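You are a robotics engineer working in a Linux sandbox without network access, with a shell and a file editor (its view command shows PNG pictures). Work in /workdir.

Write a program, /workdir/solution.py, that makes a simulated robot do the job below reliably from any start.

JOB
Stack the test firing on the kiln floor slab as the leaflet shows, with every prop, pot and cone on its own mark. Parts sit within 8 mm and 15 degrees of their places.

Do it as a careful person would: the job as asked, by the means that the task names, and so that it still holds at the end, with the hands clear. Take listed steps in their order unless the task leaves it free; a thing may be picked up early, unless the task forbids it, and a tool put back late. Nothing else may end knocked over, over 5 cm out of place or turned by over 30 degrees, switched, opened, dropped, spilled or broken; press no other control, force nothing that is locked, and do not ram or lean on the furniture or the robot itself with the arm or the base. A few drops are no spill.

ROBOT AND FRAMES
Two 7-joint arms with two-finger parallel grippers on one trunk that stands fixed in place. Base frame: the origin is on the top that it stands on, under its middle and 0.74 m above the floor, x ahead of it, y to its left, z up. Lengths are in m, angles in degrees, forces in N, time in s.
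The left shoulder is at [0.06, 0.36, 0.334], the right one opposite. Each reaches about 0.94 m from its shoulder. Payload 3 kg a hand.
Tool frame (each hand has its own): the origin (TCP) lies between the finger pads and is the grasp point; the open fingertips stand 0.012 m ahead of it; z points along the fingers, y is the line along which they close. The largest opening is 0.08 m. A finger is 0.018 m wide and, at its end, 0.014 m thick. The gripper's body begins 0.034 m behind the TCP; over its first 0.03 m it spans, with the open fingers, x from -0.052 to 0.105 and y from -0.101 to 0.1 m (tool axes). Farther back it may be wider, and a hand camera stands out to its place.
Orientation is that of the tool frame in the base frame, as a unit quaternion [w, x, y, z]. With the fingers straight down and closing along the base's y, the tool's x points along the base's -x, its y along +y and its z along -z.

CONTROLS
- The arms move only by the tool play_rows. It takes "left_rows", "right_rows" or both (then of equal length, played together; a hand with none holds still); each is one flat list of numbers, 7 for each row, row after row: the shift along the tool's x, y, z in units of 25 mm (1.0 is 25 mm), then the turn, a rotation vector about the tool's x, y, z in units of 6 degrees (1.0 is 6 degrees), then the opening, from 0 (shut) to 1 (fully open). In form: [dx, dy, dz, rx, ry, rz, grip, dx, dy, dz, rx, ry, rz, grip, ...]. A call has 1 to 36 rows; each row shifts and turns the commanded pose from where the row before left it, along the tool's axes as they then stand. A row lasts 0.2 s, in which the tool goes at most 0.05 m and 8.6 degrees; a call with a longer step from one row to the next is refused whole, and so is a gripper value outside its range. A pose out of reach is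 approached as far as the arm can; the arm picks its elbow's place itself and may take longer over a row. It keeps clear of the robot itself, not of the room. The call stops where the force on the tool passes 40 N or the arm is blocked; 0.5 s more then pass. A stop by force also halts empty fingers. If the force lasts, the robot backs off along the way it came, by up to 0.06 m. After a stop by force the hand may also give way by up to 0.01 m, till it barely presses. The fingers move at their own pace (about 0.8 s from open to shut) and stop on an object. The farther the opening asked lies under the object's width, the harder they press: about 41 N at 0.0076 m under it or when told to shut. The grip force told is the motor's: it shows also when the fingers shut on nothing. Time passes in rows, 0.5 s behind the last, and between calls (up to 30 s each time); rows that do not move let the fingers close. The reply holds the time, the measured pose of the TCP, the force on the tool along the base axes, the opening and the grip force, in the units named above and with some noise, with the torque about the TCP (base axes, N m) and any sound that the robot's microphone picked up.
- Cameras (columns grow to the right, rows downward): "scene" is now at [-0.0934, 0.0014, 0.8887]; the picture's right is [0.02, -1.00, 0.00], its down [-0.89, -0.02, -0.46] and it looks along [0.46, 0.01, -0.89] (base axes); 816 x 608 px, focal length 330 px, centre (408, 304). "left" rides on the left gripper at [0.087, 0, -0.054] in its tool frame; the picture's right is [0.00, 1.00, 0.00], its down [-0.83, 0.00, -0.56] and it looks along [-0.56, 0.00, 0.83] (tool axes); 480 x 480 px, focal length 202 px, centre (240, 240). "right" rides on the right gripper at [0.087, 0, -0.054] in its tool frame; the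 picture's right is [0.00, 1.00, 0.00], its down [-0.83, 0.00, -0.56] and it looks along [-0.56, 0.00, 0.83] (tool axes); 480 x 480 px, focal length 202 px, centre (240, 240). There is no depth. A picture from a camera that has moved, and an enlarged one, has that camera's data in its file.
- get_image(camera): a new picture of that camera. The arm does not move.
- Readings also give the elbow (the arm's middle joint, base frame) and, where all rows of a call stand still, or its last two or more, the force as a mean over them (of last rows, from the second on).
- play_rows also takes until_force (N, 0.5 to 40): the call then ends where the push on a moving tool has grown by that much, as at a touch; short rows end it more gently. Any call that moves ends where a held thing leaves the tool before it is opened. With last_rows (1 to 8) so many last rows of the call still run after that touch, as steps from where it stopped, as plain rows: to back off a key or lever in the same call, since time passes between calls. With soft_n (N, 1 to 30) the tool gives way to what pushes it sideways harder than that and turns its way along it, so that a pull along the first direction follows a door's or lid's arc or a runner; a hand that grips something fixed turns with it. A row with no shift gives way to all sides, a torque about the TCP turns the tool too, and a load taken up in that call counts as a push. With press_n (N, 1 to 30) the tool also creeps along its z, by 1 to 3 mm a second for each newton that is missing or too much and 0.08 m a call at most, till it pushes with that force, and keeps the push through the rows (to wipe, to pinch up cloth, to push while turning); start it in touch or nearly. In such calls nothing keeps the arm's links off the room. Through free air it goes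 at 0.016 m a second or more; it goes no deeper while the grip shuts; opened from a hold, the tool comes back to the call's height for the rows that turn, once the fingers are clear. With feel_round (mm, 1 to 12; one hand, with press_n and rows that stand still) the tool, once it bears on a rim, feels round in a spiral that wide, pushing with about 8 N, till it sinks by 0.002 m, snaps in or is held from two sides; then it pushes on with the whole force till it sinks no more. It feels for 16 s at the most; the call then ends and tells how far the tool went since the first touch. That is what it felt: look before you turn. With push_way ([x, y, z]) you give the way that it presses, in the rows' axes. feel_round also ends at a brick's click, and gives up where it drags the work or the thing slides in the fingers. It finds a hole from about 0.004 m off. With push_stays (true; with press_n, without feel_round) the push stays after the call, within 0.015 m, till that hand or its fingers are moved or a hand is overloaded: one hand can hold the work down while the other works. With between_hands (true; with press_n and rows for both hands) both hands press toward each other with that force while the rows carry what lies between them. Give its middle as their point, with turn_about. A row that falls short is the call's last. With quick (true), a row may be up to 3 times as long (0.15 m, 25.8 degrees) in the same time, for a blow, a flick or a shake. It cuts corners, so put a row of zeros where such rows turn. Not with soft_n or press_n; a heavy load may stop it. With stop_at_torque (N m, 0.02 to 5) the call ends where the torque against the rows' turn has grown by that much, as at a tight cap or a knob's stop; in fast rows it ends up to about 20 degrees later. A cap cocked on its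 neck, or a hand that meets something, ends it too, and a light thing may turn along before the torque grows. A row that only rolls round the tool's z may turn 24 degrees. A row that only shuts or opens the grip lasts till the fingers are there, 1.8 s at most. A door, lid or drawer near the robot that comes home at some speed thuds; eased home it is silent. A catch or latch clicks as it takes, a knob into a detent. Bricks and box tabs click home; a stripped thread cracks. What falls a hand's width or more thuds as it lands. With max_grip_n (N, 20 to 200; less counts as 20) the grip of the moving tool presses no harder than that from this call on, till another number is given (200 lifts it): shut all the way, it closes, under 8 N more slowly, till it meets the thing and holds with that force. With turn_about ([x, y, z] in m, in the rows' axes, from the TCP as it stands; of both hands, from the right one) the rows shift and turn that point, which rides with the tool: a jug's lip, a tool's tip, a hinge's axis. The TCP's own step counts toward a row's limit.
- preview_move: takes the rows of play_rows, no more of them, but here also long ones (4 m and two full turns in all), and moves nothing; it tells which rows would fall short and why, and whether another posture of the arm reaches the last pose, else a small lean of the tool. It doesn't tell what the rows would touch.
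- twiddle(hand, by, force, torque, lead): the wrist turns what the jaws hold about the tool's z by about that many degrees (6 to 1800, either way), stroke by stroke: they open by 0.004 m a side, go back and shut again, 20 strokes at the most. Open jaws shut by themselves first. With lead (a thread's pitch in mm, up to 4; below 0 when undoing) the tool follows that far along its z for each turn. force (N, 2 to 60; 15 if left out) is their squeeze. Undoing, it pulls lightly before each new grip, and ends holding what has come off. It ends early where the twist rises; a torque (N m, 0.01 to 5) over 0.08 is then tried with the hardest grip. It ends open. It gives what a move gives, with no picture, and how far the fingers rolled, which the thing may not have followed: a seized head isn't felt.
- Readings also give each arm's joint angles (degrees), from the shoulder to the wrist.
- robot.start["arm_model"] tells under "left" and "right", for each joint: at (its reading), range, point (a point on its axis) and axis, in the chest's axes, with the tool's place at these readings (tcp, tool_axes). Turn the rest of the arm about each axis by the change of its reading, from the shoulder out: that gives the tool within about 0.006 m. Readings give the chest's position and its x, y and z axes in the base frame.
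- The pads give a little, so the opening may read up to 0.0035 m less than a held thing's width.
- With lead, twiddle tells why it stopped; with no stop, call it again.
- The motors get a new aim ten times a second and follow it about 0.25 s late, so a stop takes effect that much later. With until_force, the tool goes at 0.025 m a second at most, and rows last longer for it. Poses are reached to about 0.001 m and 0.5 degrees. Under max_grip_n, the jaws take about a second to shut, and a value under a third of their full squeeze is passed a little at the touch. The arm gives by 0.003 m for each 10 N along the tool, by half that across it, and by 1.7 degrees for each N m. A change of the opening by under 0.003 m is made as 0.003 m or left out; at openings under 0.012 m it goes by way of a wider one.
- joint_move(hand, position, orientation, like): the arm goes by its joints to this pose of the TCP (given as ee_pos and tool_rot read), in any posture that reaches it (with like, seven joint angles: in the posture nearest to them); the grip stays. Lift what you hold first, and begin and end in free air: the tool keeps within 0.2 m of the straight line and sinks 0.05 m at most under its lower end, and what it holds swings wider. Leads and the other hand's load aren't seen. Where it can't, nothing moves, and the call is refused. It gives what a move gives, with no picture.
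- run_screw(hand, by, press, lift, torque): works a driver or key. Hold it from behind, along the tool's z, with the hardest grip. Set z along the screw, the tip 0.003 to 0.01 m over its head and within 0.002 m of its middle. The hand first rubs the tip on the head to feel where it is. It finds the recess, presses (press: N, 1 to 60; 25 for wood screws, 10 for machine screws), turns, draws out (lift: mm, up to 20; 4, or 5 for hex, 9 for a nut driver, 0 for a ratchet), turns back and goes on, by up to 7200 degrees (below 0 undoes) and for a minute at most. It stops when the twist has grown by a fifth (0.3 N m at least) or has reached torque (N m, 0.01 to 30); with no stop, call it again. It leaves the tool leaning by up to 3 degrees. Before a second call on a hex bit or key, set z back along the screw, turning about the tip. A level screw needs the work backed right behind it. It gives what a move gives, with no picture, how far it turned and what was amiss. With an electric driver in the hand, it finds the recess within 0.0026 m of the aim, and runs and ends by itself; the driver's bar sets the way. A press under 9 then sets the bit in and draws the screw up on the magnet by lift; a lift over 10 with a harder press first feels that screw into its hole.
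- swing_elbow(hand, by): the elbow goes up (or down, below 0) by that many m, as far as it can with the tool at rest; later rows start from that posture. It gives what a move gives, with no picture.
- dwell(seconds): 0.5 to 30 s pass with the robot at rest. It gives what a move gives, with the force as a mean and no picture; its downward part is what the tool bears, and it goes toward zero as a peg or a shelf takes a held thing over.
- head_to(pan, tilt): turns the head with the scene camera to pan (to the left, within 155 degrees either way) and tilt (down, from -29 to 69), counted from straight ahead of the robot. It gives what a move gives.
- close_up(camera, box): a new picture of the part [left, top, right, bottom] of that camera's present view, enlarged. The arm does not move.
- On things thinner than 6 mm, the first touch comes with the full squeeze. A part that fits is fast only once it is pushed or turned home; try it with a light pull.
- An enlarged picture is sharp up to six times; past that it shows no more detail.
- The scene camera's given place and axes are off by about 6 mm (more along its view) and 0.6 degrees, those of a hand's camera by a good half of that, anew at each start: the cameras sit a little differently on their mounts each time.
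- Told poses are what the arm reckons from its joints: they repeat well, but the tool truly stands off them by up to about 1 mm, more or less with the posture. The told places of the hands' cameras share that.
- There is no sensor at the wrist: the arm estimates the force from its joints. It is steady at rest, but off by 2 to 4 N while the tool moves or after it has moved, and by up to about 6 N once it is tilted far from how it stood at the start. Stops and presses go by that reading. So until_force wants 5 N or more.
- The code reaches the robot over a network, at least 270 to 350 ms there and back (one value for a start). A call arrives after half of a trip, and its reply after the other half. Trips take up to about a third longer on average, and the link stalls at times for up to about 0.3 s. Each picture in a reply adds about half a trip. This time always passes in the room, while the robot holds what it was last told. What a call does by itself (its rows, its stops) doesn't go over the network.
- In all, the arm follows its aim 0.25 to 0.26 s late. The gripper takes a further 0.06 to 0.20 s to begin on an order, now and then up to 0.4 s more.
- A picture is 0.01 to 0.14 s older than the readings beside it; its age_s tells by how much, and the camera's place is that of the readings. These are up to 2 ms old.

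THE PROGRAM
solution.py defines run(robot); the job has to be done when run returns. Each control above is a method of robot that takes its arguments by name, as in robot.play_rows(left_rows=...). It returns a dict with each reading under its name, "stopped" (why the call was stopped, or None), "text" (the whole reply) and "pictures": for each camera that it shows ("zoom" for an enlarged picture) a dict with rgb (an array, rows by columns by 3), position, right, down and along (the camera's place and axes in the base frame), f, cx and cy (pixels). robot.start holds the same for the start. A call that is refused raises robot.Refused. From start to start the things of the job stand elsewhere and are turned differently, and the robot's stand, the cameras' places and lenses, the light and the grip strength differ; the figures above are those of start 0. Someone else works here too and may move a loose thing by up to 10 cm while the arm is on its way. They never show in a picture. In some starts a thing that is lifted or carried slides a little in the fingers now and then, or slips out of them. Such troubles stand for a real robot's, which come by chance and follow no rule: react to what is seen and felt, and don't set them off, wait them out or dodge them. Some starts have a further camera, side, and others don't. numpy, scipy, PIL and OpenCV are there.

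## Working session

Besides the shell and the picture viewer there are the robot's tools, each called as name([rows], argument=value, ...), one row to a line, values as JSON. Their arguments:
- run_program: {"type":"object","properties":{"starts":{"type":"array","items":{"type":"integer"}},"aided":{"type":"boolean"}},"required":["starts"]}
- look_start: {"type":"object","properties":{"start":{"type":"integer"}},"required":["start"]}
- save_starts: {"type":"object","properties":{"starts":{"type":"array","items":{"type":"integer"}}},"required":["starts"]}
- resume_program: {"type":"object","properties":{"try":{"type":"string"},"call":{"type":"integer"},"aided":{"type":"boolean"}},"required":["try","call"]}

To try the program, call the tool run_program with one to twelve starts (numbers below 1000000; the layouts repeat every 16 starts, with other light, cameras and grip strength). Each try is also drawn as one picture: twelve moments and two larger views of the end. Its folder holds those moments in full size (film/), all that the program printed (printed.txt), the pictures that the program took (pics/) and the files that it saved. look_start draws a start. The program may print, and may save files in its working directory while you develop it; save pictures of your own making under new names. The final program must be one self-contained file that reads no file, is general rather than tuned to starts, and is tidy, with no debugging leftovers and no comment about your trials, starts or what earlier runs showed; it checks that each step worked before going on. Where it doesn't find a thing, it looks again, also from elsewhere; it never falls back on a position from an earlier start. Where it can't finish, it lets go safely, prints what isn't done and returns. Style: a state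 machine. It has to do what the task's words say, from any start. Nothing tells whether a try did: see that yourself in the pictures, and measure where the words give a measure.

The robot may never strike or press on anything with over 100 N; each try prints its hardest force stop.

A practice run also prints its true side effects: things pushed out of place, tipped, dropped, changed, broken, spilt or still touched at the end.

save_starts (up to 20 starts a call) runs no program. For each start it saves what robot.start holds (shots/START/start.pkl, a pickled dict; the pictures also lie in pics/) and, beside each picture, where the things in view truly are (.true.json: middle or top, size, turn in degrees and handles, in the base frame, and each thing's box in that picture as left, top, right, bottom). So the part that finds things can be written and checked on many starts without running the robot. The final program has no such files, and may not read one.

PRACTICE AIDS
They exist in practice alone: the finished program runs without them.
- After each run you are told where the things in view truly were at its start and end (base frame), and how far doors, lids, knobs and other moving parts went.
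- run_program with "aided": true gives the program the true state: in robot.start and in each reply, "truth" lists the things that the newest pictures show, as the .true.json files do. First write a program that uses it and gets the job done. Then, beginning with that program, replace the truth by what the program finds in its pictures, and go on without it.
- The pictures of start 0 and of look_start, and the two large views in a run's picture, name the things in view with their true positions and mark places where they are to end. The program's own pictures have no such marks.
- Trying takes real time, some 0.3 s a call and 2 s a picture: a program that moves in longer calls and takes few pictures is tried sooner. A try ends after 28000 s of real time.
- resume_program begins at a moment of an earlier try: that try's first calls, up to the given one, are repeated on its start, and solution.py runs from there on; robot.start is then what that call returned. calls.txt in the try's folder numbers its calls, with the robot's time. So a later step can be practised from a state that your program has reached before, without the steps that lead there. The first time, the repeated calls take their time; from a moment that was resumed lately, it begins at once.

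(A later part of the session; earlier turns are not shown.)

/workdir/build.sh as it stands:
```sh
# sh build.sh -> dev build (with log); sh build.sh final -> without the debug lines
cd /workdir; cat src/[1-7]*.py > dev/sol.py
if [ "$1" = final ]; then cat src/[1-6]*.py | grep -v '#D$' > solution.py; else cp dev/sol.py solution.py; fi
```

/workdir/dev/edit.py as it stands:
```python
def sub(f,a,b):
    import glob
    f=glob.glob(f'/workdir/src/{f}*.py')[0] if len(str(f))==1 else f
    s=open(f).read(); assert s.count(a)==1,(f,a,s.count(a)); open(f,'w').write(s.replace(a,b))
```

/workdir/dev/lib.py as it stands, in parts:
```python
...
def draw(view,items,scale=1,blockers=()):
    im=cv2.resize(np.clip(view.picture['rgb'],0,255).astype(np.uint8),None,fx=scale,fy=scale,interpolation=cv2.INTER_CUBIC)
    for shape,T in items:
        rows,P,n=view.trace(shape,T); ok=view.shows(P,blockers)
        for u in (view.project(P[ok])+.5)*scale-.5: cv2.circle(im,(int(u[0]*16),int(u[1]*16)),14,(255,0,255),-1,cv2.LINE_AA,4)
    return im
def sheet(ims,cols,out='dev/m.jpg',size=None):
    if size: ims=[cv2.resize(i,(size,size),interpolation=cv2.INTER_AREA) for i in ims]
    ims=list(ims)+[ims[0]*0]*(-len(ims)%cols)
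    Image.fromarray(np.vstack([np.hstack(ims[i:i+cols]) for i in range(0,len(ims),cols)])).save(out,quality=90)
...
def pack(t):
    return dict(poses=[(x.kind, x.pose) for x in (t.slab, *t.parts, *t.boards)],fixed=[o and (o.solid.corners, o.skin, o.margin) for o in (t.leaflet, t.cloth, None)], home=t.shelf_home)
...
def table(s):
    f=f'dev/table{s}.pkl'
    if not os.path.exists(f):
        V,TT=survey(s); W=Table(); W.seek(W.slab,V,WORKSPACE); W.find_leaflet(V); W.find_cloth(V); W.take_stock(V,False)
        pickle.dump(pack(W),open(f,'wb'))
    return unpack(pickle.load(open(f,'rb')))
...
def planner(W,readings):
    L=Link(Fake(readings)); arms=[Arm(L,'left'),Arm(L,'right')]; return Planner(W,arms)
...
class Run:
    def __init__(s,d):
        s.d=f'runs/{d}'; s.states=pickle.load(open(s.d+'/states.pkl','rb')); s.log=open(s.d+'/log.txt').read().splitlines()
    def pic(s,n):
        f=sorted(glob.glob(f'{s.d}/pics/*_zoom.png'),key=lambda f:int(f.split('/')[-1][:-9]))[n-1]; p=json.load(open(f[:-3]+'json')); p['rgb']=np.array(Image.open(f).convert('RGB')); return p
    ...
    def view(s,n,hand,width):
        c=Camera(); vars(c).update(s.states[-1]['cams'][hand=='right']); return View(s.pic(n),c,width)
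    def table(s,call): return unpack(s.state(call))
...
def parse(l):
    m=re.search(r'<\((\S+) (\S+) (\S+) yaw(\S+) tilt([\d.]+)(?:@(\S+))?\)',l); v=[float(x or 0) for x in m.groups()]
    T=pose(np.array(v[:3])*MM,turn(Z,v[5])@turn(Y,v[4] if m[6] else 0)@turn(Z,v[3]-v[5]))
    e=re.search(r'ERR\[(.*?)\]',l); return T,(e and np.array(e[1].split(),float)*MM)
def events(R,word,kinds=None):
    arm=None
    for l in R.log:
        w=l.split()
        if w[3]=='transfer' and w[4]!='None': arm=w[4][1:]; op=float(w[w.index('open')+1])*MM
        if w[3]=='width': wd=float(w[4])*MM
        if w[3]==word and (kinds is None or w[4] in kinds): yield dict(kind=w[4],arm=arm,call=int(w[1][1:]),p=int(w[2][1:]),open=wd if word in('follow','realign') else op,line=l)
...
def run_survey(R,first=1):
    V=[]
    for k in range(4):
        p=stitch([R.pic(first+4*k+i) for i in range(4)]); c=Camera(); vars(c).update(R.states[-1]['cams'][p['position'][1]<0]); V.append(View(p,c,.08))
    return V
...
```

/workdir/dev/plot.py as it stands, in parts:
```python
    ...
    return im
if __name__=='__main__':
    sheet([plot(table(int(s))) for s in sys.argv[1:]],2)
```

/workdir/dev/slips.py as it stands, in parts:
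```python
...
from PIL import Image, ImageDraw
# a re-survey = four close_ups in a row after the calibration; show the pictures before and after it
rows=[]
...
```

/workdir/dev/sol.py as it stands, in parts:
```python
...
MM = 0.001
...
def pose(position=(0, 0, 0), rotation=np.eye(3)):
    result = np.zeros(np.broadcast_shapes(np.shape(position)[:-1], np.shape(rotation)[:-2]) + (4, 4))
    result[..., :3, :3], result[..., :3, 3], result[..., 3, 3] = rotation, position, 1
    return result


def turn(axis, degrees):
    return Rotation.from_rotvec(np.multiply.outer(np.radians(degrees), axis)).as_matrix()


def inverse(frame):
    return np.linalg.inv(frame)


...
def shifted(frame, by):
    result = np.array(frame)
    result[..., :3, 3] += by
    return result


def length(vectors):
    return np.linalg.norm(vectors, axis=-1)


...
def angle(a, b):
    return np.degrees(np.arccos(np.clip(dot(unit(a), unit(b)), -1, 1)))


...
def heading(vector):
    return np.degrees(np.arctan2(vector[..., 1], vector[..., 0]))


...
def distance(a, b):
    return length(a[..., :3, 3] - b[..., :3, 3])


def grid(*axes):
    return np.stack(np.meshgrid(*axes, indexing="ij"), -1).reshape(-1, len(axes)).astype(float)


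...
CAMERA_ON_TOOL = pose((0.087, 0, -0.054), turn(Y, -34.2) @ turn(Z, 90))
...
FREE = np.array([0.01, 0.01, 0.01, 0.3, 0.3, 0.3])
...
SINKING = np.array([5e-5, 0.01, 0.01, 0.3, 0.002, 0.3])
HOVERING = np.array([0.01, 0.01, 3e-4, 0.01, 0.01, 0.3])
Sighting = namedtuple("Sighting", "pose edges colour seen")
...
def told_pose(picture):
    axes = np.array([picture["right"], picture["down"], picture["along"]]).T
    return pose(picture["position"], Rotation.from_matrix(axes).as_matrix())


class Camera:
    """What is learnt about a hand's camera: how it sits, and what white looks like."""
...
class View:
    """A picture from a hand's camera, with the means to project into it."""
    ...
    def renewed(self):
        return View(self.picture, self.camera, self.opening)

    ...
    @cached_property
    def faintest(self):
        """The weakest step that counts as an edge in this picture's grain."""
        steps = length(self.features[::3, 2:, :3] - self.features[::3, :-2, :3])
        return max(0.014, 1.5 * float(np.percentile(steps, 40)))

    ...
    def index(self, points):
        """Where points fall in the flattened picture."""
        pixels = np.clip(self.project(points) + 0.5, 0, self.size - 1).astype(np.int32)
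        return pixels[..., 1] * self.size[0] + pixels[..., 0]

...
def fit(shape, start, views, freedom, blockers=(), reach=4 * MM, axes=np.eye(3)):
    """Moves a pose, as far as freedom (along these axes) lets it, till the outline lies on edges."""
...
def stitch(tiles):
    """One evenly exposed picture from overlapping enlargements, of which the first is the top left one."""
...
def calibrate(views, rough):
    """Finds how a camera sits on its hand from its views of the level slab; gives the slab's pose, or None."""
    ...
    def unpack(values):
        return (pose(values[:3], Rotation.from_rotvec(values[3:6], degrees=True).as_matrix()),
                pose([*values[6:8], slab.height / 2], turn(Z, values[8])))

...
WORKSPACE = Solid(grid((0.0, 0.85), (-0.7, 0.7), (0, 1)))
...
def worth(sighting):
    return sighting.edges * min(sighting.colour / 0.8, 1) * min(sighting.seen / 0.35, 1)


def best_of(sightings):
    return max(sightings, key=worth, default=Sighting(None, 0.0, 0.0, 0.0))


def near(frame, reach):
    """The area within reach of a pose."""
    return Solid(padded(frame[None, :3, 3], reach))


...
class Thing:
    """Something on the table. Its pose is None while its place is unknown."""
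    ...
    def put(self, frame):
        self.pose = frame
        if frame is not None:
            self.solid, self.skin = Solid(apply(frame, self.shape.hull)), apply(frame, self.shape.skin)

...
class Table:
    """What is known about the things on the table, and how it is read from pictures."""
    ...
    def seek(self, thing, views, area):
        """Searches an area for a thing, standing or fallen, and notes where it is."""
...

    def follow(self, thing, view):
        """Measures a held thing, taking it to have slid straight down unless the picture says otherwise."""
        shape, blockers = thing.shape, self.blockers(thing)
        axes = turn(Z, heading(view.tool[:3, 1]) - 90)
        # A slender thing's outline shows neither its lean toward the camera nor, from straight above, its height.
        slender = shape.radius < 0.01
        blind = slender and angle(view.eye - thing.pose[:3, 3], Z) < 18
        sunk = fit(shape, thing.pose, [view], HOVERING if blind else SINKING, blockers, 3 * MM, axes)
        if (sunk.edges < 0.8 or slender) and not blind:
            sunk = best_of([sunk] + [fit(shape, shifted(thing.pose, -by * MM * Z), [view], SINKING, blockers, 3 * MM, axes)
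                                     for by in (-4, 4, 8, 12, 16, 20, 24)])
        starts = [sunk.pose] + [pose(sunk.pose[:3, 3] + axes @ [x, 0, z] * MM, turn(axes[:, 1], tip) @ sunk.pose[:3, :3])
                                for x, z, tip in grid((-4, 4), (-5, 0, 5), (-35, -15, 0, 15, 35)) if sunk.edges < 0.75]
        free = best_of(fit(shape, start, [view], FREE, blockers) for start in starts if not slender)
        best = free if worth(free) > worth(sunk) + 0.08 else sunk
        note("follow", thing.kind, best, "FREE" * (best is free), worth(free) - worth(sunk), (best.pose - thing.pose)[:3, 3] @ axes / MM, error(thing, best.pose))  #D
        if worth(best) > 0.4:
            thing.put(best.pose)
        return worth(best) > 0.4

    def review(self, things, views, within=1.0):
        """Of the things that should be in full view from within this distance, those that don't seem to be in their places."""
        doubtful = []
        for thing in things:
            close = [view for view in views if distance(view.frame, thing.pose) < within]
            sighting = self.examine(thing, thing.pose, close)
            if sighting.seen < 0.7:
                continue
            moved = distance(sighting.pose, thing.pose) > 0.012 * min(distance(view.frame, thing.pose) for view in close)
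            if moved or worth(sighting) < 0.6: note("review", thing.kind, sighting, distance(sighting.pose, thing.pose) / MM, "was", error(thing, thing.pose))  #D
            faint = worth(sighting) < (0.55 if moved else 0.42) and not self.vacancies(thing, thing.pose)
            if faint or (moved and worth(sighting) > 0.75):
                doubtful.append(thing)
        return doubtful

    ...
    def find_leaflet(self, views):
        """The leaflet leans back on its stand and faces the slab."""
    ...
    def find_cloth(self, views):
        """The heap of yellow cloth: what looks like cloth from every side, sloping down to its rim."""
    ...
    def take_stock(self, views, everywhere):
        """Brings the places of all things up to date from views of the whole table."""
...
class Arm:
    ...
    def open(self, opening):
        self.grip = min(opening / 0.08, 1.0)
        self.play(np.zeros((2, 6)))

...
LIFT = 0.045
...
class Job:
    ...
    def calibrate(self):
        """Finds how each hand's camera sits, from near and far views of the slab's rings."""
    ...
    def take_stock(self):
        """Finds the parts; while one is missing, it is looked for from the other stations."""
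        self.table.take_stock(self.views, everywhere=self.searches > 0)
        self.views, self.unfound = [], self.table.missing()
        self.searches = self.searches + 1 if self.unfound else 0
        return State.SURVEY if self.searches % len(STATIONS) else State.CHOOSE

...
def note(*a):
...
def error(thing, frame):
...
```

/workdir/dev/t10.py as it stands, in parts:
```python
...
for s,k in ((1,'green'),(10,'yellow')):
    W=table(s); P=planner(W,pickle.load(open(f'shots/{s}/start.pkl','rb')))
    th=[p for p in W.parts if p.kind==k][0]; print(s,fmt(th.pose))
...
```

```bash
cd /workdir && cat > dev/t40.py <<EOF
from lib import *
def load(d,s):
    R=Run.__new__(Run); R.d=f'runs/{d}'
    st=pickle.load(open(f'shots/{s}/start.pkl','rb')); P=planner(Table(),st); cams={}
    for arm in P.arms:
        arm.camera.offset=(told_pose(st['pictures'][arm.name])@inverse(CAMERA_ON_TOOL)-arm.tool)[:3,3]; cams[arm.side]=arm.camera
    V=[]
    for k in range(4):
        p=stitch([R.pic(1+4*k+i) for i in range(4)]); V.append(View(p,cams[1 if p['position'][1]>0 else -1],.08))
    W=P.table; W.seek(W.slab,V,WORKSPACE); W.find_leaflet(V)
    for s_,first in ((1,17),(-1,20)):
        W.slab.put(calibrate([View(R.pic(first+i),cams[s_],.08) for i in range(3)]+[v for v in V if v.camera is cams[s_]],W.slab.pose))
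    V=[v.renewed() for v in V]; W.find_leaflet(V); W.find_cloth(V)
    return R,P,cams,V
if __name__=='__main__':
    DEV['echo']=True
    R,P,cams,V=load('028_start8052',8052); W=P.table
    W.take_stock(V,False)
    sheet([draw(v,[(b.shape,b.pose) for b in W.boards]) for v in V],2,size=600)
EOF
python3 dev/t40.py | cut -c1-200
```

```text
None c0 p0 seek slab 0.81 (457.7 -15.8 9.0 yaw-8 tilt0.0) 
None c0 p0 leaflet <(257.6 -2.8 130.6 yaw1 tilt61.0@1) e0.64 c0.00 s0.00>
None c0 p0 cal <(454.9 -5.6 10.9 yaw-8 tilt0.3) e0.99 c1.00 s1.00> <(448.0 -13.7 14.2 yaw-8 tilt0.0) e0.97 c1.00 s1.00> <(452.7 -22.7 10.9 yaw-8 tilt0.2) e0.99 c1.00 s1.00> <(448.3 -14.6 13.3 yaw-8 ti
None c0 p0 misfit [0.7 -0.2 0.1 -0.3 1.0 -0.1 -2.0 -0.3 0.4 -0.2 -0.0 0.1 0.4 0.5 0.1 0.5 0.5 0.1 -0.1 0.2 -0.2 -0.1 0.2 -0.1 0.0 1.3 0.7 -0.1 -0.1 -0.1] mount [0.2 6.5 6.7 -0.0 -0.0 -0.0]
None c0 p0 cal <(455.5 -18.8 8.0 yaw-8 tilt0.4) e1.00 c1.00 s1.00> <(457.5 -16.2 7.0 yaw-8 tilt0.3) e0.98 c1.00 s1.00> <(456.1 -12.0 8.3 yaw-8 tilt0.2) e0.99 c1.00 s1.00> <(457.6 -15.0 6.3 yaw-8 tilt0
None c0 p0 misfit [0.2 0.3 -0.1 -0.8 0.3 0.2 0.1 -0.6 0.1 -0.3 -0.4 -0.2 -0.1 0.2 0.2 0.2 0.4 0.1 -0.4 0.0 -0.3 0.6 0.1 -0.4 0.1 -0.4 -0.3 0.5 -0.2 0.4] mount [0.3 -2.0 -2.6 0.2 -0.1 0.2]
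None c0 p0 leaflet <(258.2 -2.1 130.6 yaw1 tilt61.0@1) e0.74 c0.00 s0.00>
None c0 p0 battens <(462.7 -249.3 28.4 yaw0 tilt0.0) e0.87 c0.96 s1.00>
None c0 p0 board 0.90 <(504.9 -252.4 4.5 yaw0 tilt0.0) e0.63 c1.00 s1.00>
None c0 p0 board 0.90 <(526.7 243.7 4.5 yaw5 tilt0.0) e0.74 c0.97 s1.00>
None c0 p0 seek holder 0.86 (614.4 60.0 8.0 yaw121 tilt0.0) 
None c0 p0 seek blue 0.93 (647.1 -60.4 20.0 yaw-0 tilt0.0) 
None c0 p0 seek green 0.78 (586.4 401.8 17.0 yaw99 tilt85.1@98) 
None c0 p0 seek red 0.62 (345.7 302.3 16.7 yaw180 tilt78.3@179) 
None c0 p0 seek yellow 0.87 (445.0 232.3 30.0 yaw-0 tilt0.0) 
None c0 p0 seek teal 0.92 (631.7 196.4 37.0 yaw-0 tilt0.0) 
None c0 p0 seek pink 0.98 (627.5 250.9 37.0 yaw-0 tilt0.0) 
None c0 p0 seek white 0.85 (622.6 305.9 37.0 yaw-0 tilt0.0) 
None c0 p0 seek prop 0.72 (690.6 -158.7 30.0 yaw-0 tilt0.0) 
None c0 p0 seek prop 0.68 (633.7 -119.6 30.0 yaw0 tilt0.0) 
None c0 p0 seek prop 0.67 (678.0 -222.9 30.0 yaw-0 tilt0.0) 
```

View /workdir/dev/m.jpg

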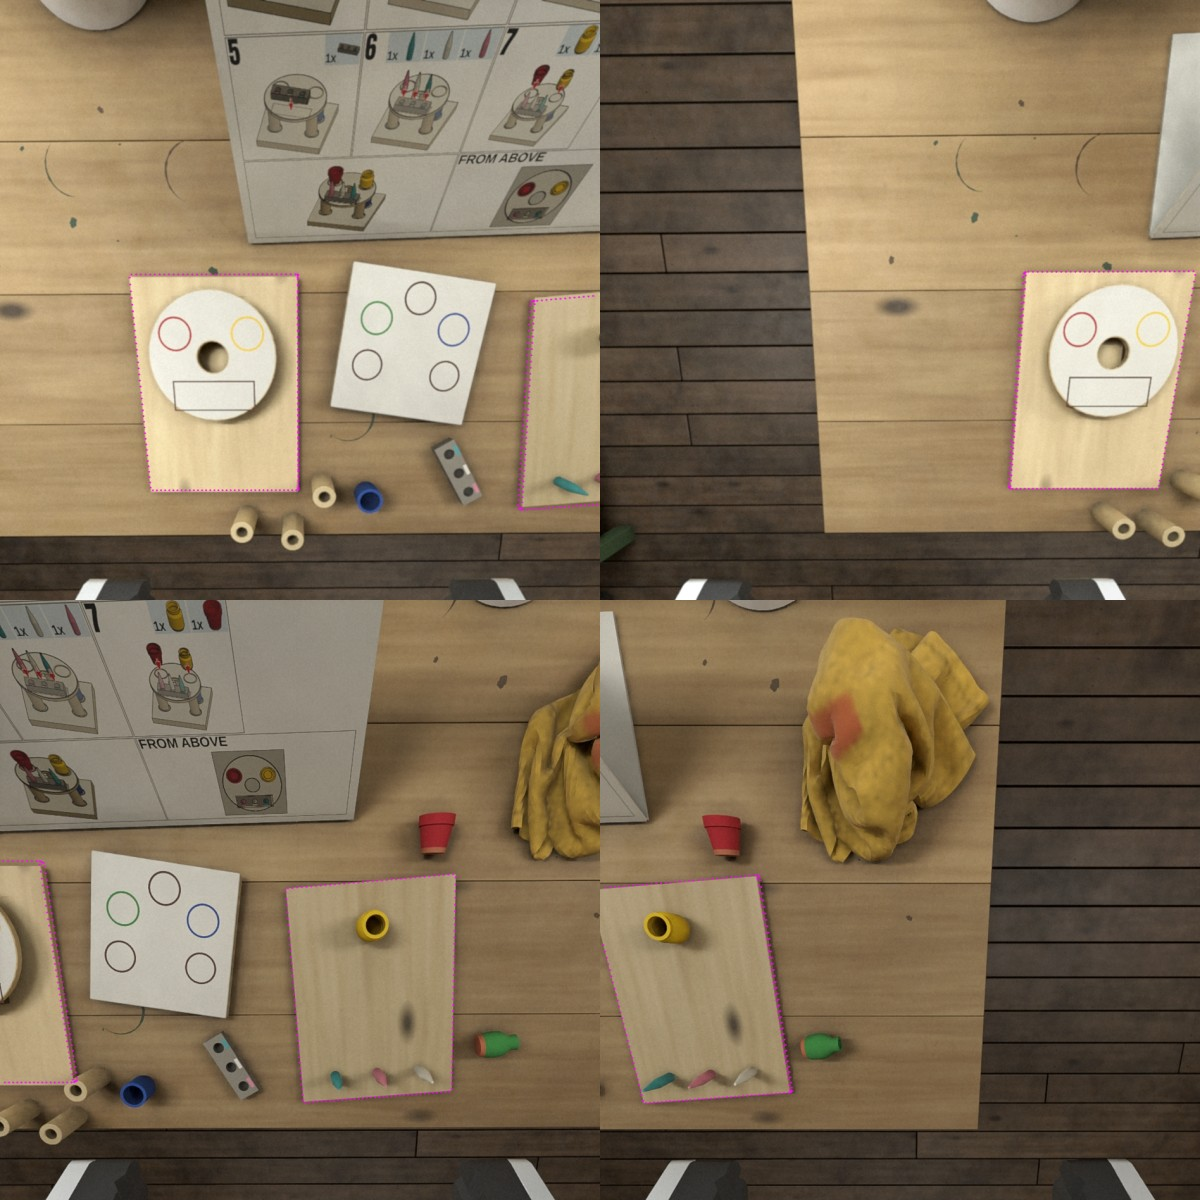

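```bash
cd /workdir && cat > dev/t41.py <<EOF
from t40 import *
f='dev/s8052.pkl'
if not os.path.exists(f):
    R,P,cams,V=load('028_start8052',8052); P.table.take_stock(V,False); pickle.dump((pack(P.table),{k:vars(c) for k,c in cams.items()}),open(f,'wb'))
d,cv=pickle.load(open(f,'rb')); R=Run.__new__(Run); R.d='runs/028_start8052'
cams={}
for k,v in cv.items(): cams[k]=Camera(); vars(cams[k]).update(v)
if __name__=='__main__':
  ims=[]
  for side,pre,held in ((1,(34,33),range(35,41)),(1,(44,43),range(45,48)),(1,(60,59),range(62,67)),(-1,(84,83),range(85,88))):
    W=unpack(d); g=W.parts[3]; DEV['echo']=False
    vs=[View(R.pic(n),cams[side],.044) for n in pre]
    W.seek(g,vs,near(vs[0].tool@pose(.068*Z),.03)); print('start',fmt(g.pose))
    tool=vs[0].tool@pose(.065*Z); grasp=None
    for n in held:
        v=View(R.pic(n),cams[side],.0335)
        if grasp is None: grasp=inverse(g.pose)@shifted(v.tool,-LIFT*Z); g0=grasp
        g.put(v.tool@inverse(grasp)); DEV['echo']=True
        print(n,end=' '); W.follow(g,v); grasp=inverse(g.pose)@v.tool
        print('     rigid',fmt(v.tool@inverse(g0)),'tool',fmt(v.tool),'axis-eye',round(angle(v.eye-g.pose[:3,3],g.pose[:3,2])))
        ims.append(draw(v,[(g.shape,g.pose)]))
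  sheet(ims,6,size=220)
EOF
python3 dev/t41.py | cut -c1-170 | sed 's/None c0 p0//'
```

```text
start (589.3 398.9 16.9 yaw99 tilt85.8@97)
35  follow green <(592.5 400.4 62.4 yaw102 tilt79.3@104) e0.75 c0.90 s0.94> FREE 0.18 [-1.1 3.4 0.5] 
     rigid (589.3 398.9 61.9 yaw99 tilt85.8@97) tool (592.7 397.8 67.7 yaw97 tilt149.2@-82) axis-eye 8
36  follow green <(538.3 293.1 79.2 yaw-82 tilt2.5) e0.78 c0.94 s0.94>  0.01 [-0.0 -0.1 -0.6] 
     rigid (541.8 293.2 79.1 yaw-82 tilt9.0@-145) tool (537.9 298.8 78.0 yaw-93 tilt128.7@-77) axis-eye 9
37  follow green <(538.1 292.7 57.2 yaw-82 tilt3.0@64) e0.78 c0.94 s0.94>  -0.01 [-0.0 0.0 0.2] 
     rigid (541.6 292.8 56.8 yaw-82 tilt7.6@-140) tool (537.7 298.3 55.7 yaw-91 tilt128.7@-78) axis-eye 9
38  follow green <(537.8 293.6 102.2 yaw-82 tilt3.1@61) e0.79 c0.97 s0.94>  0.00 [-0.0 -0.0 -0.3] 
     rigid (541.3 293.7 102.1 yaw-82 tilt7.6@-140) tool (537.4 299.3 101.0 yaw-91 tilt128.8@-78) axis-eye 9
39  follow green <(585.6 417.6 63.4 yaw102 tilt83.3@100) e0.74 c0.90 s0.94>  0.02 [-0.0 0.0 0.0] 
     rigid (582.2 417.0 63.0 yaw166 tilt89.9@92) tool (585.6 416.0 68.9 yaw92 tilt145.2@-88) axis-eye 9
40  follow green <(584.4 419.2 23.9 yaw104 tilt83.6@112) e0.72 c0.87 s0.94>  0.02 [-0.0 -0.0 0.0] 
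     rigid (581.2 417.9 23.4 yaw16 tilt90.0@105) tool (584.5 417.6 29.4 yaw104 tilt145.1@-73) axis-eye 9
start (588.9 417.8 16.7 yaw103 tilt86.9@108)
45  follow green <(588.4 419.7 62.3 yaw105 tilt85.1@108) e0.99 c0.90 s1.00> FREE 0.27 [-2.0 0.1 0.6] 
     rigid (588.9 417.8 61.7 yaw103 tilt86.9@108) tool (589.5 415.7 66.8 yaw108 tilt149.1@-73) axis-eye 1
46  follow green <(535.0 292.5 79.3 yaw-73 tilt0.1) e0.93 c0.92 s1.00>  0.00 [0.0 0.0 -0.1] 
     rigid (535.3 292.1 77.4 yaw-73 tilt1.9) tool (533.7 297.2 75.6 yaw-73 tilt125.8@-72) axis-eye 1
47  follow green <(531.1 297.2 60.1 yaw-72 tilt6.4@141) e0.92 c0.93 s1.00>  -0.00 [0.0 0.0 0.1] 
     rigid (531.5 296.7 58.2 yaw-72 tilt5.4@156) tool (530.1 301.6 56.0 yaw-78 tilt120.2@-69) axis-eye 1
start (611.4 -42.2 17.0 yaw43 tilt85.3@49)
62  follow green <(612.2 -42.9 63.0 yaw43 tilt85.2@48) e0.95 c0.91 s1.00>  0.05 [-0.0 1.0 1.0] 
     rigid (611.4 -42.2 62.0 yaw43 tilt85.3@49) tool (610.9 -44.1 67.9 yaw49 tilt149.3@-131) axis-eye 1
63  follow green <(534.0 199.7 79.9 yaw78 tilt0.3) e0.94 c0.88 s1.00>  0.01 [-0.0 -0.0 1.1] 
     rigid (533.2 200.9 78.6 yaw78 tilt0.5) tool (532.8 194.9 77.4 yaw79 tilt125.9@78) axis-eye 1
64  follow green <(535.0 200.0 124.8 yaw78 tilt0.3) e0.92 c0.87 s1.00>  0.01 [-0.0 0.0 -0.0] 
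     rigid (534.2 201.2 123.5 yaw78 tilt0.5) tool (533.9 195.1 122.3 yaw79 tilt125.8@78) axis-eye 1
65  follow green <(532.6 301.2 99.5 yaw-72 tilt15.6@111) e0.97 c0.91 s1.00>  0.01 [-0.0 0.0 -0.1] 
     rigid (534.0 300.3 98.6 yaw-72 tilt15.4@110) tool (531.5 305.2 95.8 yaw-72 tilt110.1@-71) axis-eye 1
66  follow green <(532.6 301.3 86.7 yaw-72 tilt15.6@110) e0.95 c0.89 s1.00>  0.00 [-0.0 -0.0 0.0] 
     rigid (534.0 300.4 85.8 yaw-72 tilt15.4@110) tool (531.5 305.3 83.0 yaw-72 tilt110.1@-71) axis-eye 1
start (611.3 -36.6 16.8 yaw-101 tilt86.5@-104)
85  follow green <(611.0 -37.5 61.5 yaw-103 tilt84.5@-105) e0.96 c0.97 s1.00> FREE 0.11 [-0.9 0.1 -0.3] 
     rigid (611.3 -36.6 61.8 yaw-101 tilt86.5@-104) tool (612.2 -33.4 67.7 yaw-105 tilt149.2@76) axis-eye 1
86  follow green <(590.3 -313.0 77.8 yaw136 tilt1.1) e0.98 c0.88 s1.00>  0.00 [0.0 -0.1 -0.1] 
     rigid (590.6 -313.2 77.1 yaw136 tilt1.1) tool (594.9 -317.6 74.2 yaw135 tilt125.3@135) axis-eye 1
87  follow green <(590.5 -313.3 37.6 yaw136 tilt0.2) e1.00 c0.88 s1.00>  -0.00 [0.0 -0.0 0.0] 
     rigid (590.7 -313.5 36.8 yaw136 tilt2.2) tool (595.1 -318.0 34.0 yaw136 tilt126.4@135) axis-eye 1
```

View /workdir/dev/m.jpg

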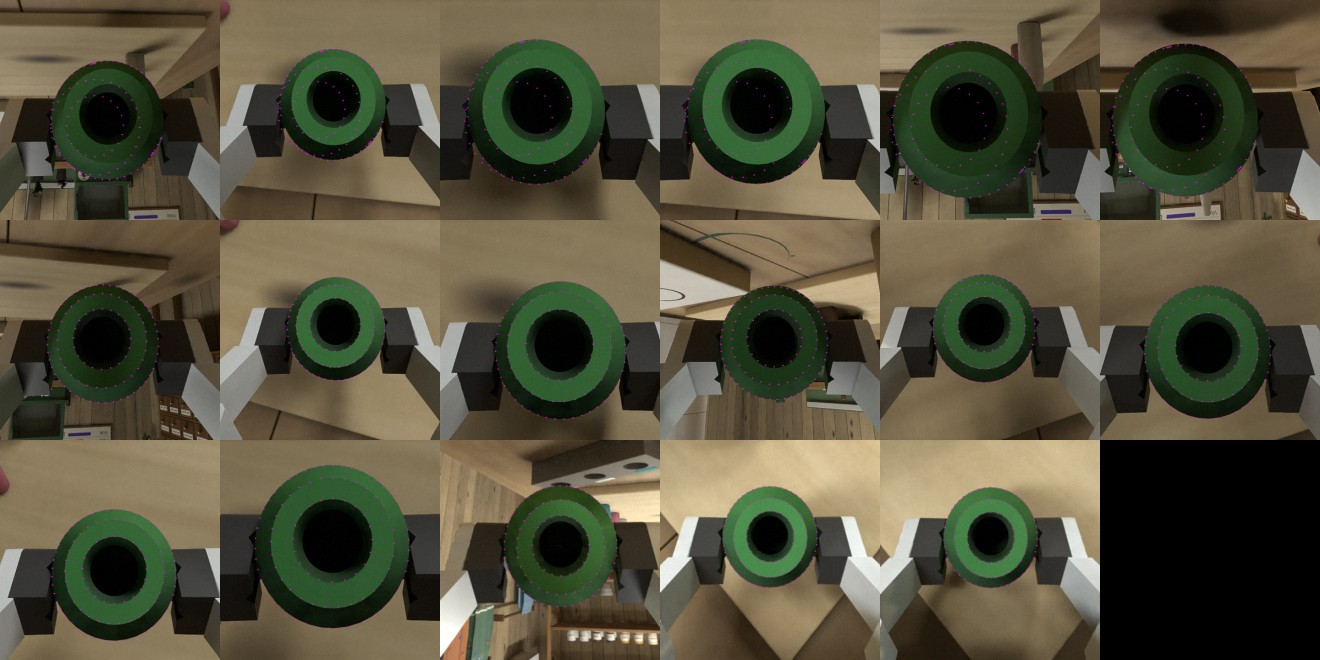

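```bash
cd /workdir && cat > dev/t42.py <<EOF
from t41 import *
rng=np.random.default_rng(0)
W=unpack(d); g=W.parts[3]
for n,T in ((36,pose([.5395,.2932,.079])),(46,pose([.535,.2925,.0793])),(63,pose([.534,.1997,.0799]))):
    v=View(R.pic(n),cams[1],.0335)
    T=best_of(fit(g.shape,shifted(T,rng.normal(0,.001,3)),[v],FREE) for _ in range(6)); print(n,fmt(T),'faintest',v.faintest); T=T.pose
    axes = turn(Z, heading(v.tool[:3, 1]) - 90)
    print('  by:',[ (by,round((s.pose-T)[2,3]/MM),round(worth(s),2)) for by in (-4,0,4,8,12,16,20,24) for s in [fit(g.shape,shifted(T,-by*MM*Z),[v],SINKING,(),3*MM,axes)]])
    for k in range(8):
        g.put(pose(T[:3,3]+rng.normal(0,.0007,3),Rotation.from_rotvec(rng.normal(0,1.5,3),degrees=True).as_matrix()@T[:3,:3])); DEV['echo']=True
        W.follow(g,View(R.pic(n),cams[1],rng.uniform(.031,.0345)))
EOF
python3 dev/t42.py | cut -c1-200 | sed 's/None c0 p0//; s/np.float64//g'; sed -n 112,122p runs/028_start8052/calls.txt
```

```text
36 <(538.3 293.0 79.2 yaw0 tilt1.1) e0.81 c0.92 s0.95> faintest 0.01618615910410881
  by: [(-4, 0, (0.8)), (0, 0, (0.8)), (4, 0, (0.79)), (8, -8, (0.46)), (12, -11, (0.46)), (16, -13, (0.51)), (20, -17, (0.5)), (24
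 follow green <(538.3 293.0 79.2 yaw1 tilt1.2) e0.79 c0.92 s0.93> FREE 0.24 [-0.7 0.4 0.1] 
 follow green <(538.3 293.1 79.2 yaw-2 tilt1.4) e0.79 c0.94 s0.92> FREE 0.21 [0.5 -0.0 0.6] 
 follow green <(538.3 293.0 79.2 yaw-0 tilt1.3) e0.81 c0.93 s0.95> FREE 0.10 [-0.4 -0.1 -0.2] 
 follow green <(538.4 293.1 79.0 yaw1 tilt2.7) e0.75 c0.95 s0.95> FREE 0.14 [1.1 0.8 -1.3] 
 follow green <(538.3 293.1 79.1 yaw-2 tilt1.4) e0.81 c0.94 s0.95> FREE 0.22 [-1.2 1.1 -1.4] 
 follow green <(538.4 293.0 78.9 yaw-2 tilt3.3@-34) e0.72 c0.94 s0.91> FREE 0.10 [0.9 0.2 -0.6] 
 follow green <(538.3 293.0 79.3 yaw-0 tilt1.4) e0.78 c0.92 s0.92> FREE 0.17 [0.8 -0.4 -1.2] 
 follow green <(538.3 293.1 79.1 yaw2 tilt1.3) e0.80 c0.92 s0.96> FREE 0.09 [-0.3 0.9 1.4] 
46 <(535.0 292.4 79.3 yaw0 tilt0.2) e0.93 c0.92 s1.00> faintest 0.014661597087979317
  by: [(-4, 0, (0.93)), (0, 0, (0.93)), (4, 0, (0.93)), (8, 0, (0.93)), (12, 0, (0.91)), (16, -20, (0.42)), (20, -25, (0.41)), (24
 follow green <(535.0 292.4 79.3 yaw-1 tilt0.2) e0.93 c0.92 s1.00> FREE 0.28 [0.4 -0.4 -0.2] 
 follow green <(535.0 292.4 79.3 yaw1 tilt0.2) e0.92 c0.92 s1.00> FREE 0.37 [-0.6 -0.8 -0.7] 
 follow green <(535.0 292.4 79.3 yaw0 tilt0.2) e0.93 c0.92 s1.00> FREE 0.12 [-0.6 -0.3 1.6] 
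 follow green <(535.0 292.4 79.3 yaw1 tilt0.2) e0.92 c0.92 s1.00> FREE 0.13 [-0.4 0.3 0.5] 
 follow green <(535.0 292.4 79.3 yaw-1 tilt0.2) e0.94 c0.92 s1.00> FREE 0.26 [-0.4 0.7 -0.0] 
 follow green <(535.0 292.4 79.3 yaw0 tilt0.2) e0.93 c0.92 s1.00> FREE 0.13 [-0.1 0.1 0.4] 
 follow green <(535.2 292.6 78.6 yaw-5 tilt9.3@47) e0.79 c0.92 s0.95> FREE 0.09 [0.3 0.7 -1.4] 
 follow green <(535.0 292.6 79.3 yaw-0 tilt0.5) e0.92 c0.92 s1.00>  0.01 [-0.0 0.3 -0.2] 
63 <(534.0 199.9 79.8 yaw0 tilt0.5) e0.93 c0.90 s1.00> faintest 0.016455331351608038
  by: [(-4, 0, (0.93)), (0, 0, (0.93)), (4, 0, (0.93)), (8, 0, (0.93)), (12, 0, (0.93)), (16, -24, (0.42)), (20, -25, (0.41)), (24
 follow green <(534.0 199.9 79.8 yaw2 tilt0.5) e0.92 c0.87 s1.00> FREE 0.14 [0.1 0.0 1.0] 
 follow green <(534.0 200.2 79.8 yaw2 tilt0.9) e0.89 c0.89 s1.00>  0.03 [0.1 -0.6 -0.5] 
 follow green <(534.0 199.8 79.8 yaw-1 tilt1.4) e0.87 c0.88 s1.00>  0.06 [-0.1 0.1 0.7] 
 follow green <(534.2 200.8 57.5 yaw-2 tilt6.9@172) e0.57 c0.89 s0.97>  0.07 [0.0 0.6 -22.6] 
 follow green <(533.9 199.7 79.8 yaw-1 tilt1.1) e0.89 c0.90 s1.00>  0.05 [0.0 0.0 -1.1] 
 follow green <(534.0 199.9 79.8 yaw-1 tilt0.5) e0.93 c0.91 s1.00> FREE 0.28 [-0.5 0.4 1.1] 
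 follow green <(533.9 199.5 79.9 yaw-1 tilt0.0) e0.87 c0.88 s1.00>  0.06 [-0.1 0.8 -0.9] 
 follow green <(534.0 200.1 79.7 yaw5 tilt0.2) e0.87 c0.91 s1.00>  0.06 [0.1 0.2 -0.1] 
112 214.4 s play_rows
113 214.7 s close_up
114 221.6 s joint_move
115 222.8 s play_rows
116 223.1 s close_up
117 225.9 s play_rows
118 226.2 s close_up
119 228.8 s play_rows
120 230.3 s play_rows
121 232.7 s play_rows
122 233.1 s close_up
```

```bash
cd /workdir && cat dev/e1.py | head -20; cat > dev/t43.py <<EOF
from lib import *
import collections
W=collections.defaultdict(list)
for f in sorted(glob.glob('runs/0[12]*/log.txt')):
    if int(f[5:8])<13: continue
    for l in open(f):
        if ' follow ' not in l: continue
        m=re.search(r'follow (\w+) .* e(\S+) c(\S+) s(\S+)> (FREE)? \S+ \[(.*?)\]',l)
        if not m: continue
        w=worth(Sighting(None,*map(float,m.group(2,3,4)))); mv=np.array(m[6].split(),float); W[m[1]].append(w)
        if length(mv)>5 or w<.6: print(f[5:-8],l.split()[2],m[1],round(w,2),m[5] or '',mv,l[l.find('ERR'):].strip() if 'ERR' in l else '')
for k,v in W.items(): print(k,len(v),np.percentile(v,[0,2,10,50]))
EOF
python3 dev/t43.py | cut -c1-130 | tail -70
```

```text
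from edit import sub
sub(2,'def prominence(block, frames, views, quality):','def prominence(block, frames, views, quality, slack=0.0):')
sub(2,'product(views, (5 * MM, 14 * MM))','product(views, (slack + 3 * MM, slack + 12 * MM))')
sub(2,'prominence(block, row, views, quality) for','prominence(block, row, views, quality, gap) for')
sub(2,'''    return start, prominence(block, start, views, quality)''','''    return start, shares.max()''')
sub(2,', quality, slack=0.0):',', quality, slack):')
sub(2,'((reach, 0.016, twist, 6), (0.02, 2 * MM, 7, 1))','((reach, 0.018, twist, 8), (0.048, 8 * MM, 12, 3), (0.016, 2 * MM, 5, 1))')
013_start0 p121 teal 0.83  [-0.  -0.3 -5.1] ERR[-0.4 -0.1 -4.1] tilt 0
013_start0 p126 white 0.97 FREE [-6.9 -0.3  3.7] ERR[2.4 5.1 3.5] tilt 0
013_start0 p167 white 0.79  [-0.  -1.1 -9.5] ERR[0.3 0.1 -8.8] tilt 0
013_start10 p101 white 0.95 FREE [-5.  -0.   2.6] ERR[-1.0 4.4 2.1] tilt 0
013_start3 p97 teal 0.99 FREE [-6.6 -0.3  3. ] ERR[-1.6 -5.5 3.0] tilt 0
013_start4 p127 pink 0.79 FREE [-5.9 -0.3 -0.8] ERR[-0.6 7.9 0.0] tilt 0
013_start4 p169 pink 0.54  [-0.   0.  -0.4] ERR[-0.8 0.9 0.5] tilt 1
013_start9 p158 teal 0.61 FREE [-5.2 -0.6  1.4] ERR[4.3 -1.3 1.2] tilt 0
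013_start9 p159 teal 0.59  [-0.   0.2  0.3] ERR[4.0 -1.4 2.1] tilt 8
014_start11 p69 shelf 0.91  [ 0.  -0.1 -6.6] ERR[-0.9 -0.2 0.3] tilt 0
015_start23 p130 yellow 0.99 FREE [  0.2   1.6 -29.2] ERR[0.2 0.2 0.2] tilt 3
016_start3 p109 prop 0.92  [  0.    0.2 -17.3] ERR[-0.5 -0.0 -0.2] tilt 0
017_start14 p91 shelf 0.93  [ 0.   0.4 -5.6] ERR[-1.2 0.0 0.0] tilt 1
017_start14 p156 teal 0.88  [-0.  -0.2  5.5] ERR[-0.1 -1.3 4.0] tilt 0
017_start14 p165 teal 0.97  [-0.  -0.8  5.2] ERR[-0.5 -0.9 3.7] tilt 1
017_start14 p192 teal 0.84  [-0.1 -0.3  6.1] ERR[0.5 -1.5 5.2] tilt 2
017_start14 p201 teal 0.35  [ 0.   0.3 11.1] ERR[1.2 -1.9 8.7] tilt 1
017_start14 p202 teal 0.46  [ 0.  -0.7 10.2] ERR[0.1 -2.6 8.6] tilt 1
017_start14 p203 teal 0.53  [ 0.   0.5 -0.9] ERR[9.3 -2.0 0.2] tilt 89
017_start14 p210 teal 0.34  [ 0.   0.2 -1.9] ERR[0.2 -3.9 -2.5] tilt 2
017_start14 p211 teal 0.34  [-0.  -2.5  1.7] ERR[-2.2 -3.9 0.8] tilt 2
017_start18 p150 teal 0.56  [-0.  -0.3  0.1] ERR[-3.0 -0.1 -0.7] tilt 90
blue 182 [0.86 0.9  0.93 0.95]
green 231 [0.7  0.87 0.9  0.94]
prop 529 [0.61 0.77 0.83 0.89]
shelf 196 [0.85 0.86 0.87 0.9 ]
holder 196 [0.87 0.9  0.92 0.96]
teal 232 [0.34 0.55 0.83 0.99]
white 265 [0.76 0.79 0.87 0.95]
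pink 216 [0.54 0.82 0.92 0.99]
yellow 235 [0.69 0.73 0.84 0.95]
red 166 [0.82 0.84 0.87 0.92]
```

```bash
cd /workdir && cp dev/sol.py dev/sol_old.py && cat > dev/e1.py <<'EOF'
from edit import sub
s=open('src/3_table.py').read()
a=s.index('    def follow(self, thing, view):'); b=s.index('    def review(self')
new='''    def follow(self, thing, view):
        """Measures a held thing, taking it to have slid straight down unless the picture says otherwise."""
        shape, blockers, last = thing.shape, self.blockers(thing), thing.pose
        axes = turn(Z, heading(view.tool[:3, 1]) - 90)
        # A slender thing's outline shows neither its lean toward the camera nor, from straight above, its height.
        slender = shape.radius < 0.01
        blind = slender and angle(view.eye - last[:3, 3], Z) < 18
        sunk = fit(shape, last, [view], HOVERING if blind else SINKING, blockers, 3 * MM, axes)
        if (sunk.edges < 0.8 or slender) and not blind:
            sunk = best_of([sunk] + [fit(shape, shifted(last, -by * MM * Z), [view], SINKING, blockers, 3 * MM, axes)
                                     for by in (-4, 4, 8, 12, 16, 20, 24)])
        bases = [] if slender else [last, sunk.pose]
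        free = best_of(fit(shape, base, [view], FREE, blockers, reach * MM) for base, reach in product(bases, (2, 4)))
        for base in bases:
            if max(sunk.edges, free.edges) < 0.8:
                starts = [pose(base[:3, 3] + axes @ [x, 0, z] * MM, turn(axes[:, 1], tip) @ base[:3, :3])
                          for x, z, tip in grid((-4, 4), (-5, 0, 5), (-35, -15, 0, 15, 35))]
                free = best_of([free] + [fit(shape, start, [view], FREE, blockers) for start in starts])
        best = free if worth(free) > worth(sunk) + 0.08 else sunk
        note("follow", thing.kind, best, "FREE" * (best is free), worth(free) - worth(sunk), (best.pose - thing.pose)[:3, 3] @ axes / MM, error(thing, best.pose))  #D
        found = worth(best) > (0.65 if distance(best.pose, last) > 5 * MM else 0.4)
        if found:
            thing.put(best.pose)
        return found

'''
open('src/3_table.py','w').write(s[:a]+new+s[b:])
EOF
python3 dev/e1.py && cat src/[1-7]*.py > dev/sol.py && cat > dev/t44.py <<'EOF'
from t41 import *
import sol_old, collections
f='dev/held.pkl'
if not os.path.exists(f):
    S=[]
    for r in sorted(glob.glob('runs/01[6-9]_*')+glob.glob('runs/025_*')):
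        Q=Run(r[5:])
        for e in events(Q,'follow',('green','blue','red','yellow','prop','holder','shelf')):
            T,err=parse(e['line'])
            if float(re.search(r' e(\S+) c',e['line'])[1])<.75 or (e['kind']=='holder' and T[2,2]<.9): continue
            fn=sorted(glob.glob(f'{Q.d}/pics/*_zoom.json'),key=lambda f:int(f.split('/')[-1][:-10]))[e['p']-1]
            a=angle(np.array(json.load(open(fn))['position'])-T[:3,3],T[:3,2])
            S.append((r[5:],e['p'],Q.states[-1]['cams'][e['arm']=='right'],e['open'],e['kind'],T,min(a,180-a)))
    for n,T in ((36,pose([.5383,.293,.0792])),(46,pose([.535,.2924,.0793])),(63,pose([.534,.1999,.0798]))):
        S+=[('028_start8052',n,cv[1],.0335,'green',T,0)]*6
    pickle.dump(S,open(f,'wb'))
S=pickle.load(open(f,'rb')); rng=np.random.default_rng(1)
A=[s for s in S if s[6]<15 and s[0][:3]!='028']; B=[s for s in S if s[6]>=15]
print(len(A),len(B))
sets=dict(s8052=[s for s in S if s[0][:3]=='028'],axial=[A[i] for i in rng.permutation(len(A))[:40]],other=[B[i] for i in rng.permutation(len(B))[:30]])
for name in sys.argv[1:]:
  for sd,rd,slide in ((.0008,2,0),(.0015,5,0),(.0008,2,.015)):
    res=collections.defaultdict(list)
    for r,n,c,w,k,T,a in sets[name]:
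        Q=Run.__new__(Run); Q.d='runs/'+r; pic=Q.pic(n)
        T0=pose(T[:3,3]+rng.normal(0,sd,3)+Z*slide*rng.uniform(.3,1.3),Rotation.from_rotvec(rng.normal(0,rd,3),degrees=True).as_matrix()@T[:3,:3])
        for M in (sol_old,sol):
            cam=M.Camera(); vars(cam).update(c); v=M.View(pic,cam,w); t=M.Thing(k,T0); t0=time.process_time()
            ok=M.Table().follow(t,v)
            res[M.__name__].append((not ok,ok and distance(t.pose,T)>.004,ok and angle(t.pose[:3,2],T[:3,2])>7,time.process_time()-t0))
            if M is sol and any(res['sol'][-1][:2]): print('   ',r,n,k,ok,(t.pose-T)[:3,3]/MM)
    print(name,sd,rd,slide,{k:np.sum(v,0).round(0).tolist() for k,v in res.items()},'of',len(sets[name]),flush=True)
EOF
python3 dev/t44.py; nproc; (python3 dev/t44.py s8052 other > /tmp/a.txt & python3 dev/t44.py axial > /tmp/b.txt; wait); cat /tmp/a.txt /tmp/b.txt
```

```text
45 938
2
45 938
s8052 0.0008 2 0 {'sol_old': [0.0, 4.0, 5.0, 13.0], 'sol': [0.0, 0.0, 2.0, 15.0]} of 18
    028_start8052 36 green False [ 1.88 -0.62  0.43]
    028_start8052 46 green False [ 5.63 -0.05 -0.6 ]
s8052 0.0015 5 0 {'sol_old': [0.0, 8.0, 10.0, 14.0], 'sol': [2.0, 0.0, 5.0, 20.0]} of 18
s8052 0.0008 2 0.015 {'sol_old': [0.0, 1.0, 3.0, 12.0], 'sol': [0.0, 0.0, 1.0, 13.0]} of 18
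other 0.0008 2 0 {'sol_old': [0.0, 0.0, 0.0, 10.0], 'sol': [0.0, 0.0, 0.0, 5.0]} of 30
    025_start4046 78 holder False [ 0.94  2.16 -0.79]
other 0.0015 5 0 {'sol_old': [1.0, 1.0, 3.0, 21.0], 'sol': [1.0, 0.0, 2.0, 16.0]} of 30
other 0.0008 2 0.015 {'sol_old': [0.0, 0.0, 0.0, 12.0], 'sol': [0.0, 0.0, 0.0, 7.0]} of 30
45 938
    016_start27 182 yellow False [ 3.   -0.03 -0.32]
axial 0.0008 2 0 {'sol_old': [0.0, 8.0, 8.0, 19.0], 'sol': [1.0, 0.0, 0.0, 10.0]} of 40
    018_start2007 133 red True [ 0.2  -1.44 -4.19]
    018_start2009 129 yellow False [ 1.09  2.11 -2.04]
    016_start11 46 blue False [-1.31 -1.86 -1.48]
    018_start2007 119 yellow True [-2.75 -3.38 -1.64]
    018_start2010 115 yellow False [ 0.38  2.66 -1.03]
    019_start3013 118 yellow False [ 1.67 -1.27 -0.05]
    016_start27 181 yellow False [ 0.78 -0.82 -0.81]
axial 0.0015 5 0 {'sol_old': [0.0, 15.0, 17.0, 28.0], 'sol': [5.0, 2.0, 6.0, 27.0]} of 40
    016_start11 48 blue True [-2.51 -3.24  1.28]
axial 0.0008 2 0.015 {'sol_old': [0.0, 2.0, 6.0, 19.0], 'sol': [0.0, 1.0, 3.0, 11.0]} of 40
```

```bash
cd /workdir && cat > dev/e1.py <<'EOF'
from edit import sub
s=open('src/3_table.py').read()
a=s.index('        bases = [] if slender else'); b=s.index('        best = free if worth(free)')
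new='''        beside = [shifted(last, view.frame[:3, :3] @ step * MM) for step in grid((-2.5, 0, 2.5), (-2.5, 0, 2.5), [0])]
        tipped = [pose(base[:3, 3] + axes @ [x, 0, z] * MM, turn(axes[:, 1], tip) @ base[:3, :3])
                  for base in (last, sunk.pose) for x, z, tip in grid((-4, 4), (-5, 0, 5), (-35, -15, 0, 15, 35))]
        free = sunk if slender else best_of(fit(shape, start, [view], FREE, blockers) for start in (last, sunk.pose))
        for starts, reach in ((beside, 2 * MM), (tipped, 4 * MM)):
            if max(sunk.edges, free.edges) < 0.8 and not slender:
                free = best_of([free] + [fit(shape, start, [view], FREE, blockers, reach) for start in starts])
'''
open('src/3_table.py','w').write(s[:a]+new+s[b:])
EOF
python3 dev/e1.py && cat src/[1-7]*.py > dev/sol.py && (python3 dev/t44.py s8052 other > /tmp/a.txt & python3 dev/t44.py axial > /tmp/b.txt; wait); cat /tmp/a.txt /tmp/b.txt
```

```text
45 938
s8052 0.0008 2 0 {'sol_old': [0.0, 4.0, 5.0, 12.0], 'sol': [0.0, 0.0, 3.0, 8.0]} of 18
    028_start8052 36 green False [ 1.88 -0.62  0.43]
    028_start8052 46 green False [ 5.63 -0.05 -0.6 ]
s8052 0.0015 5 0 {'sol_old': [0.0, 8.0, 10.0, 13.0], 'sol': [2.0, 0.0, 3.0, 14.0]} of 18
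s8052 0.0008 2 0.015 {'sol_old': [0.0, 1.0, 3.0, 11.0], 'sol': [0.0, 0.0, 3.0, 11.0]} of 18
other 0.0008 2 0 {'sol_old': [0.0, 0.0, 0.0, 10.0], 'sol': [0.0, 0.0, 0.0, 5.0]} of 30
    025_start4046 78 holder False [ 0.94  2.16 -0.79]
other 0.0015 5 0 {'sol_old': [1.0, 1.0, 3.0, 20.0], 'sol': [1.0, 0.0, 1.0, 15.0]} of 30
other 0.0008 2 0.015 {'sol_old': [0.0, 0.0, 0.0, 13.0], 'sol': [0.0, 0.0, 0.0, 8.0]} of 30
45 938
axial 0.0008 2 0 {'sol_old': [0.0, 8.0, 8.0, 19.0], 'sol': [0.0, 0.0, 0.0, 7.0]} of 40
    018_start2007 133 red True [ 0.2  -1.44 -4.19]
    016_start11 46 blue False [-1.31 -1.86 -1.48]
    019_start3013 118 yellow False [ 1.67 -1.27 -0.05]
axial 0.0015 5 0 {'sol_old': [0.0, 15.0, 17.0, 29.0], 'sol': [2.0, 1.0, 4.0, 21.0]} of 40
    016_start11 48 blue True [-3.42 -2.09  1.42]
axial 0.0008 2 0.015 {'sol_old': [0.0, 2.0, 6.0, 19.0], 'sol': [0.0, 1.0, 3.0, 10.0]} of 40
```

```bash
cd /workdir && sh build.sh && sed -n '/def follow/,/return found/p' src/3_table.py
```

```text
    def follow(self, thing, view):
        """Measures a held thing, taking it to have slid straight down unless the picture says otherwise."""
        shape, blockers, last = thing.shape, self.blockers(thing), thing.pose
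        axes = turn(Z, heading(view.tool[:3, 1]) - 90)
        # A slender thing's outline shows neither its lean toward the camera nor, from straight above, its height.
        slender = shape.radius < 0.01
        blind = slender and angle(view.eye - last[:3, 3], Z) < 18
        sunk = fit(shape, last, [view], HOVERING if blind else SINKING, blockers, 3 * MM, axes)
        if (sunk.edges < 0.8 or slender) and not blind:
            sunk = best_of([sunk] + [fit(shape, shifted(last, -by * MM * Z), [view], SINKING, blockers, 3 * MM, axes)
                                     for by in (-4, 4, 8, 12, 16, 20, 24)])
        beside = [shifted(last, view.frame[:3, :3] @ step * MM) for step in grid((-2.5, 0, 2.5), (-2.5, 0, 2.5), [0])]
        tipped = [pose(base[:3, 3] + axes @ [x, 0, z] * MM, turn(axes[:, 1], tip) @ base[:3, :3])
                  for base in (last, sunk.pose) for x, z, tip in grid((-4, 4), (-5, 0, 5), (-35, -15, 0, 15, 35))]
        free = sunk if slender else best_of(fit(shape, start, [view], FREE, blockers) for start in (last, sunk.pose))
        for starts, reach in ((beside, 2 * MM), (tipped, 4 * MM)):
            if max(sunk.edges, free.edges) < 0.8 and not slender:
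                free = best_of([free] + [fit(shape, start, [view], FREE, blockers, reach) for start in starts])
        best = free if worth(free) > worth(sunk) + 0.08 else sunk
        note("follow", thing.kind, best, "FREE" * (best is free), worth(free) - worth(sunk), (best.pose - thing.pose)[:3, 3] @ axes / MM, error(thing, best.pose))  #D
        found = worth(best) > (0.65 if distance(best.pose, last) > 5 * MM else 0.4)
        if found:
            thing.put(best.pose)
        return found
```

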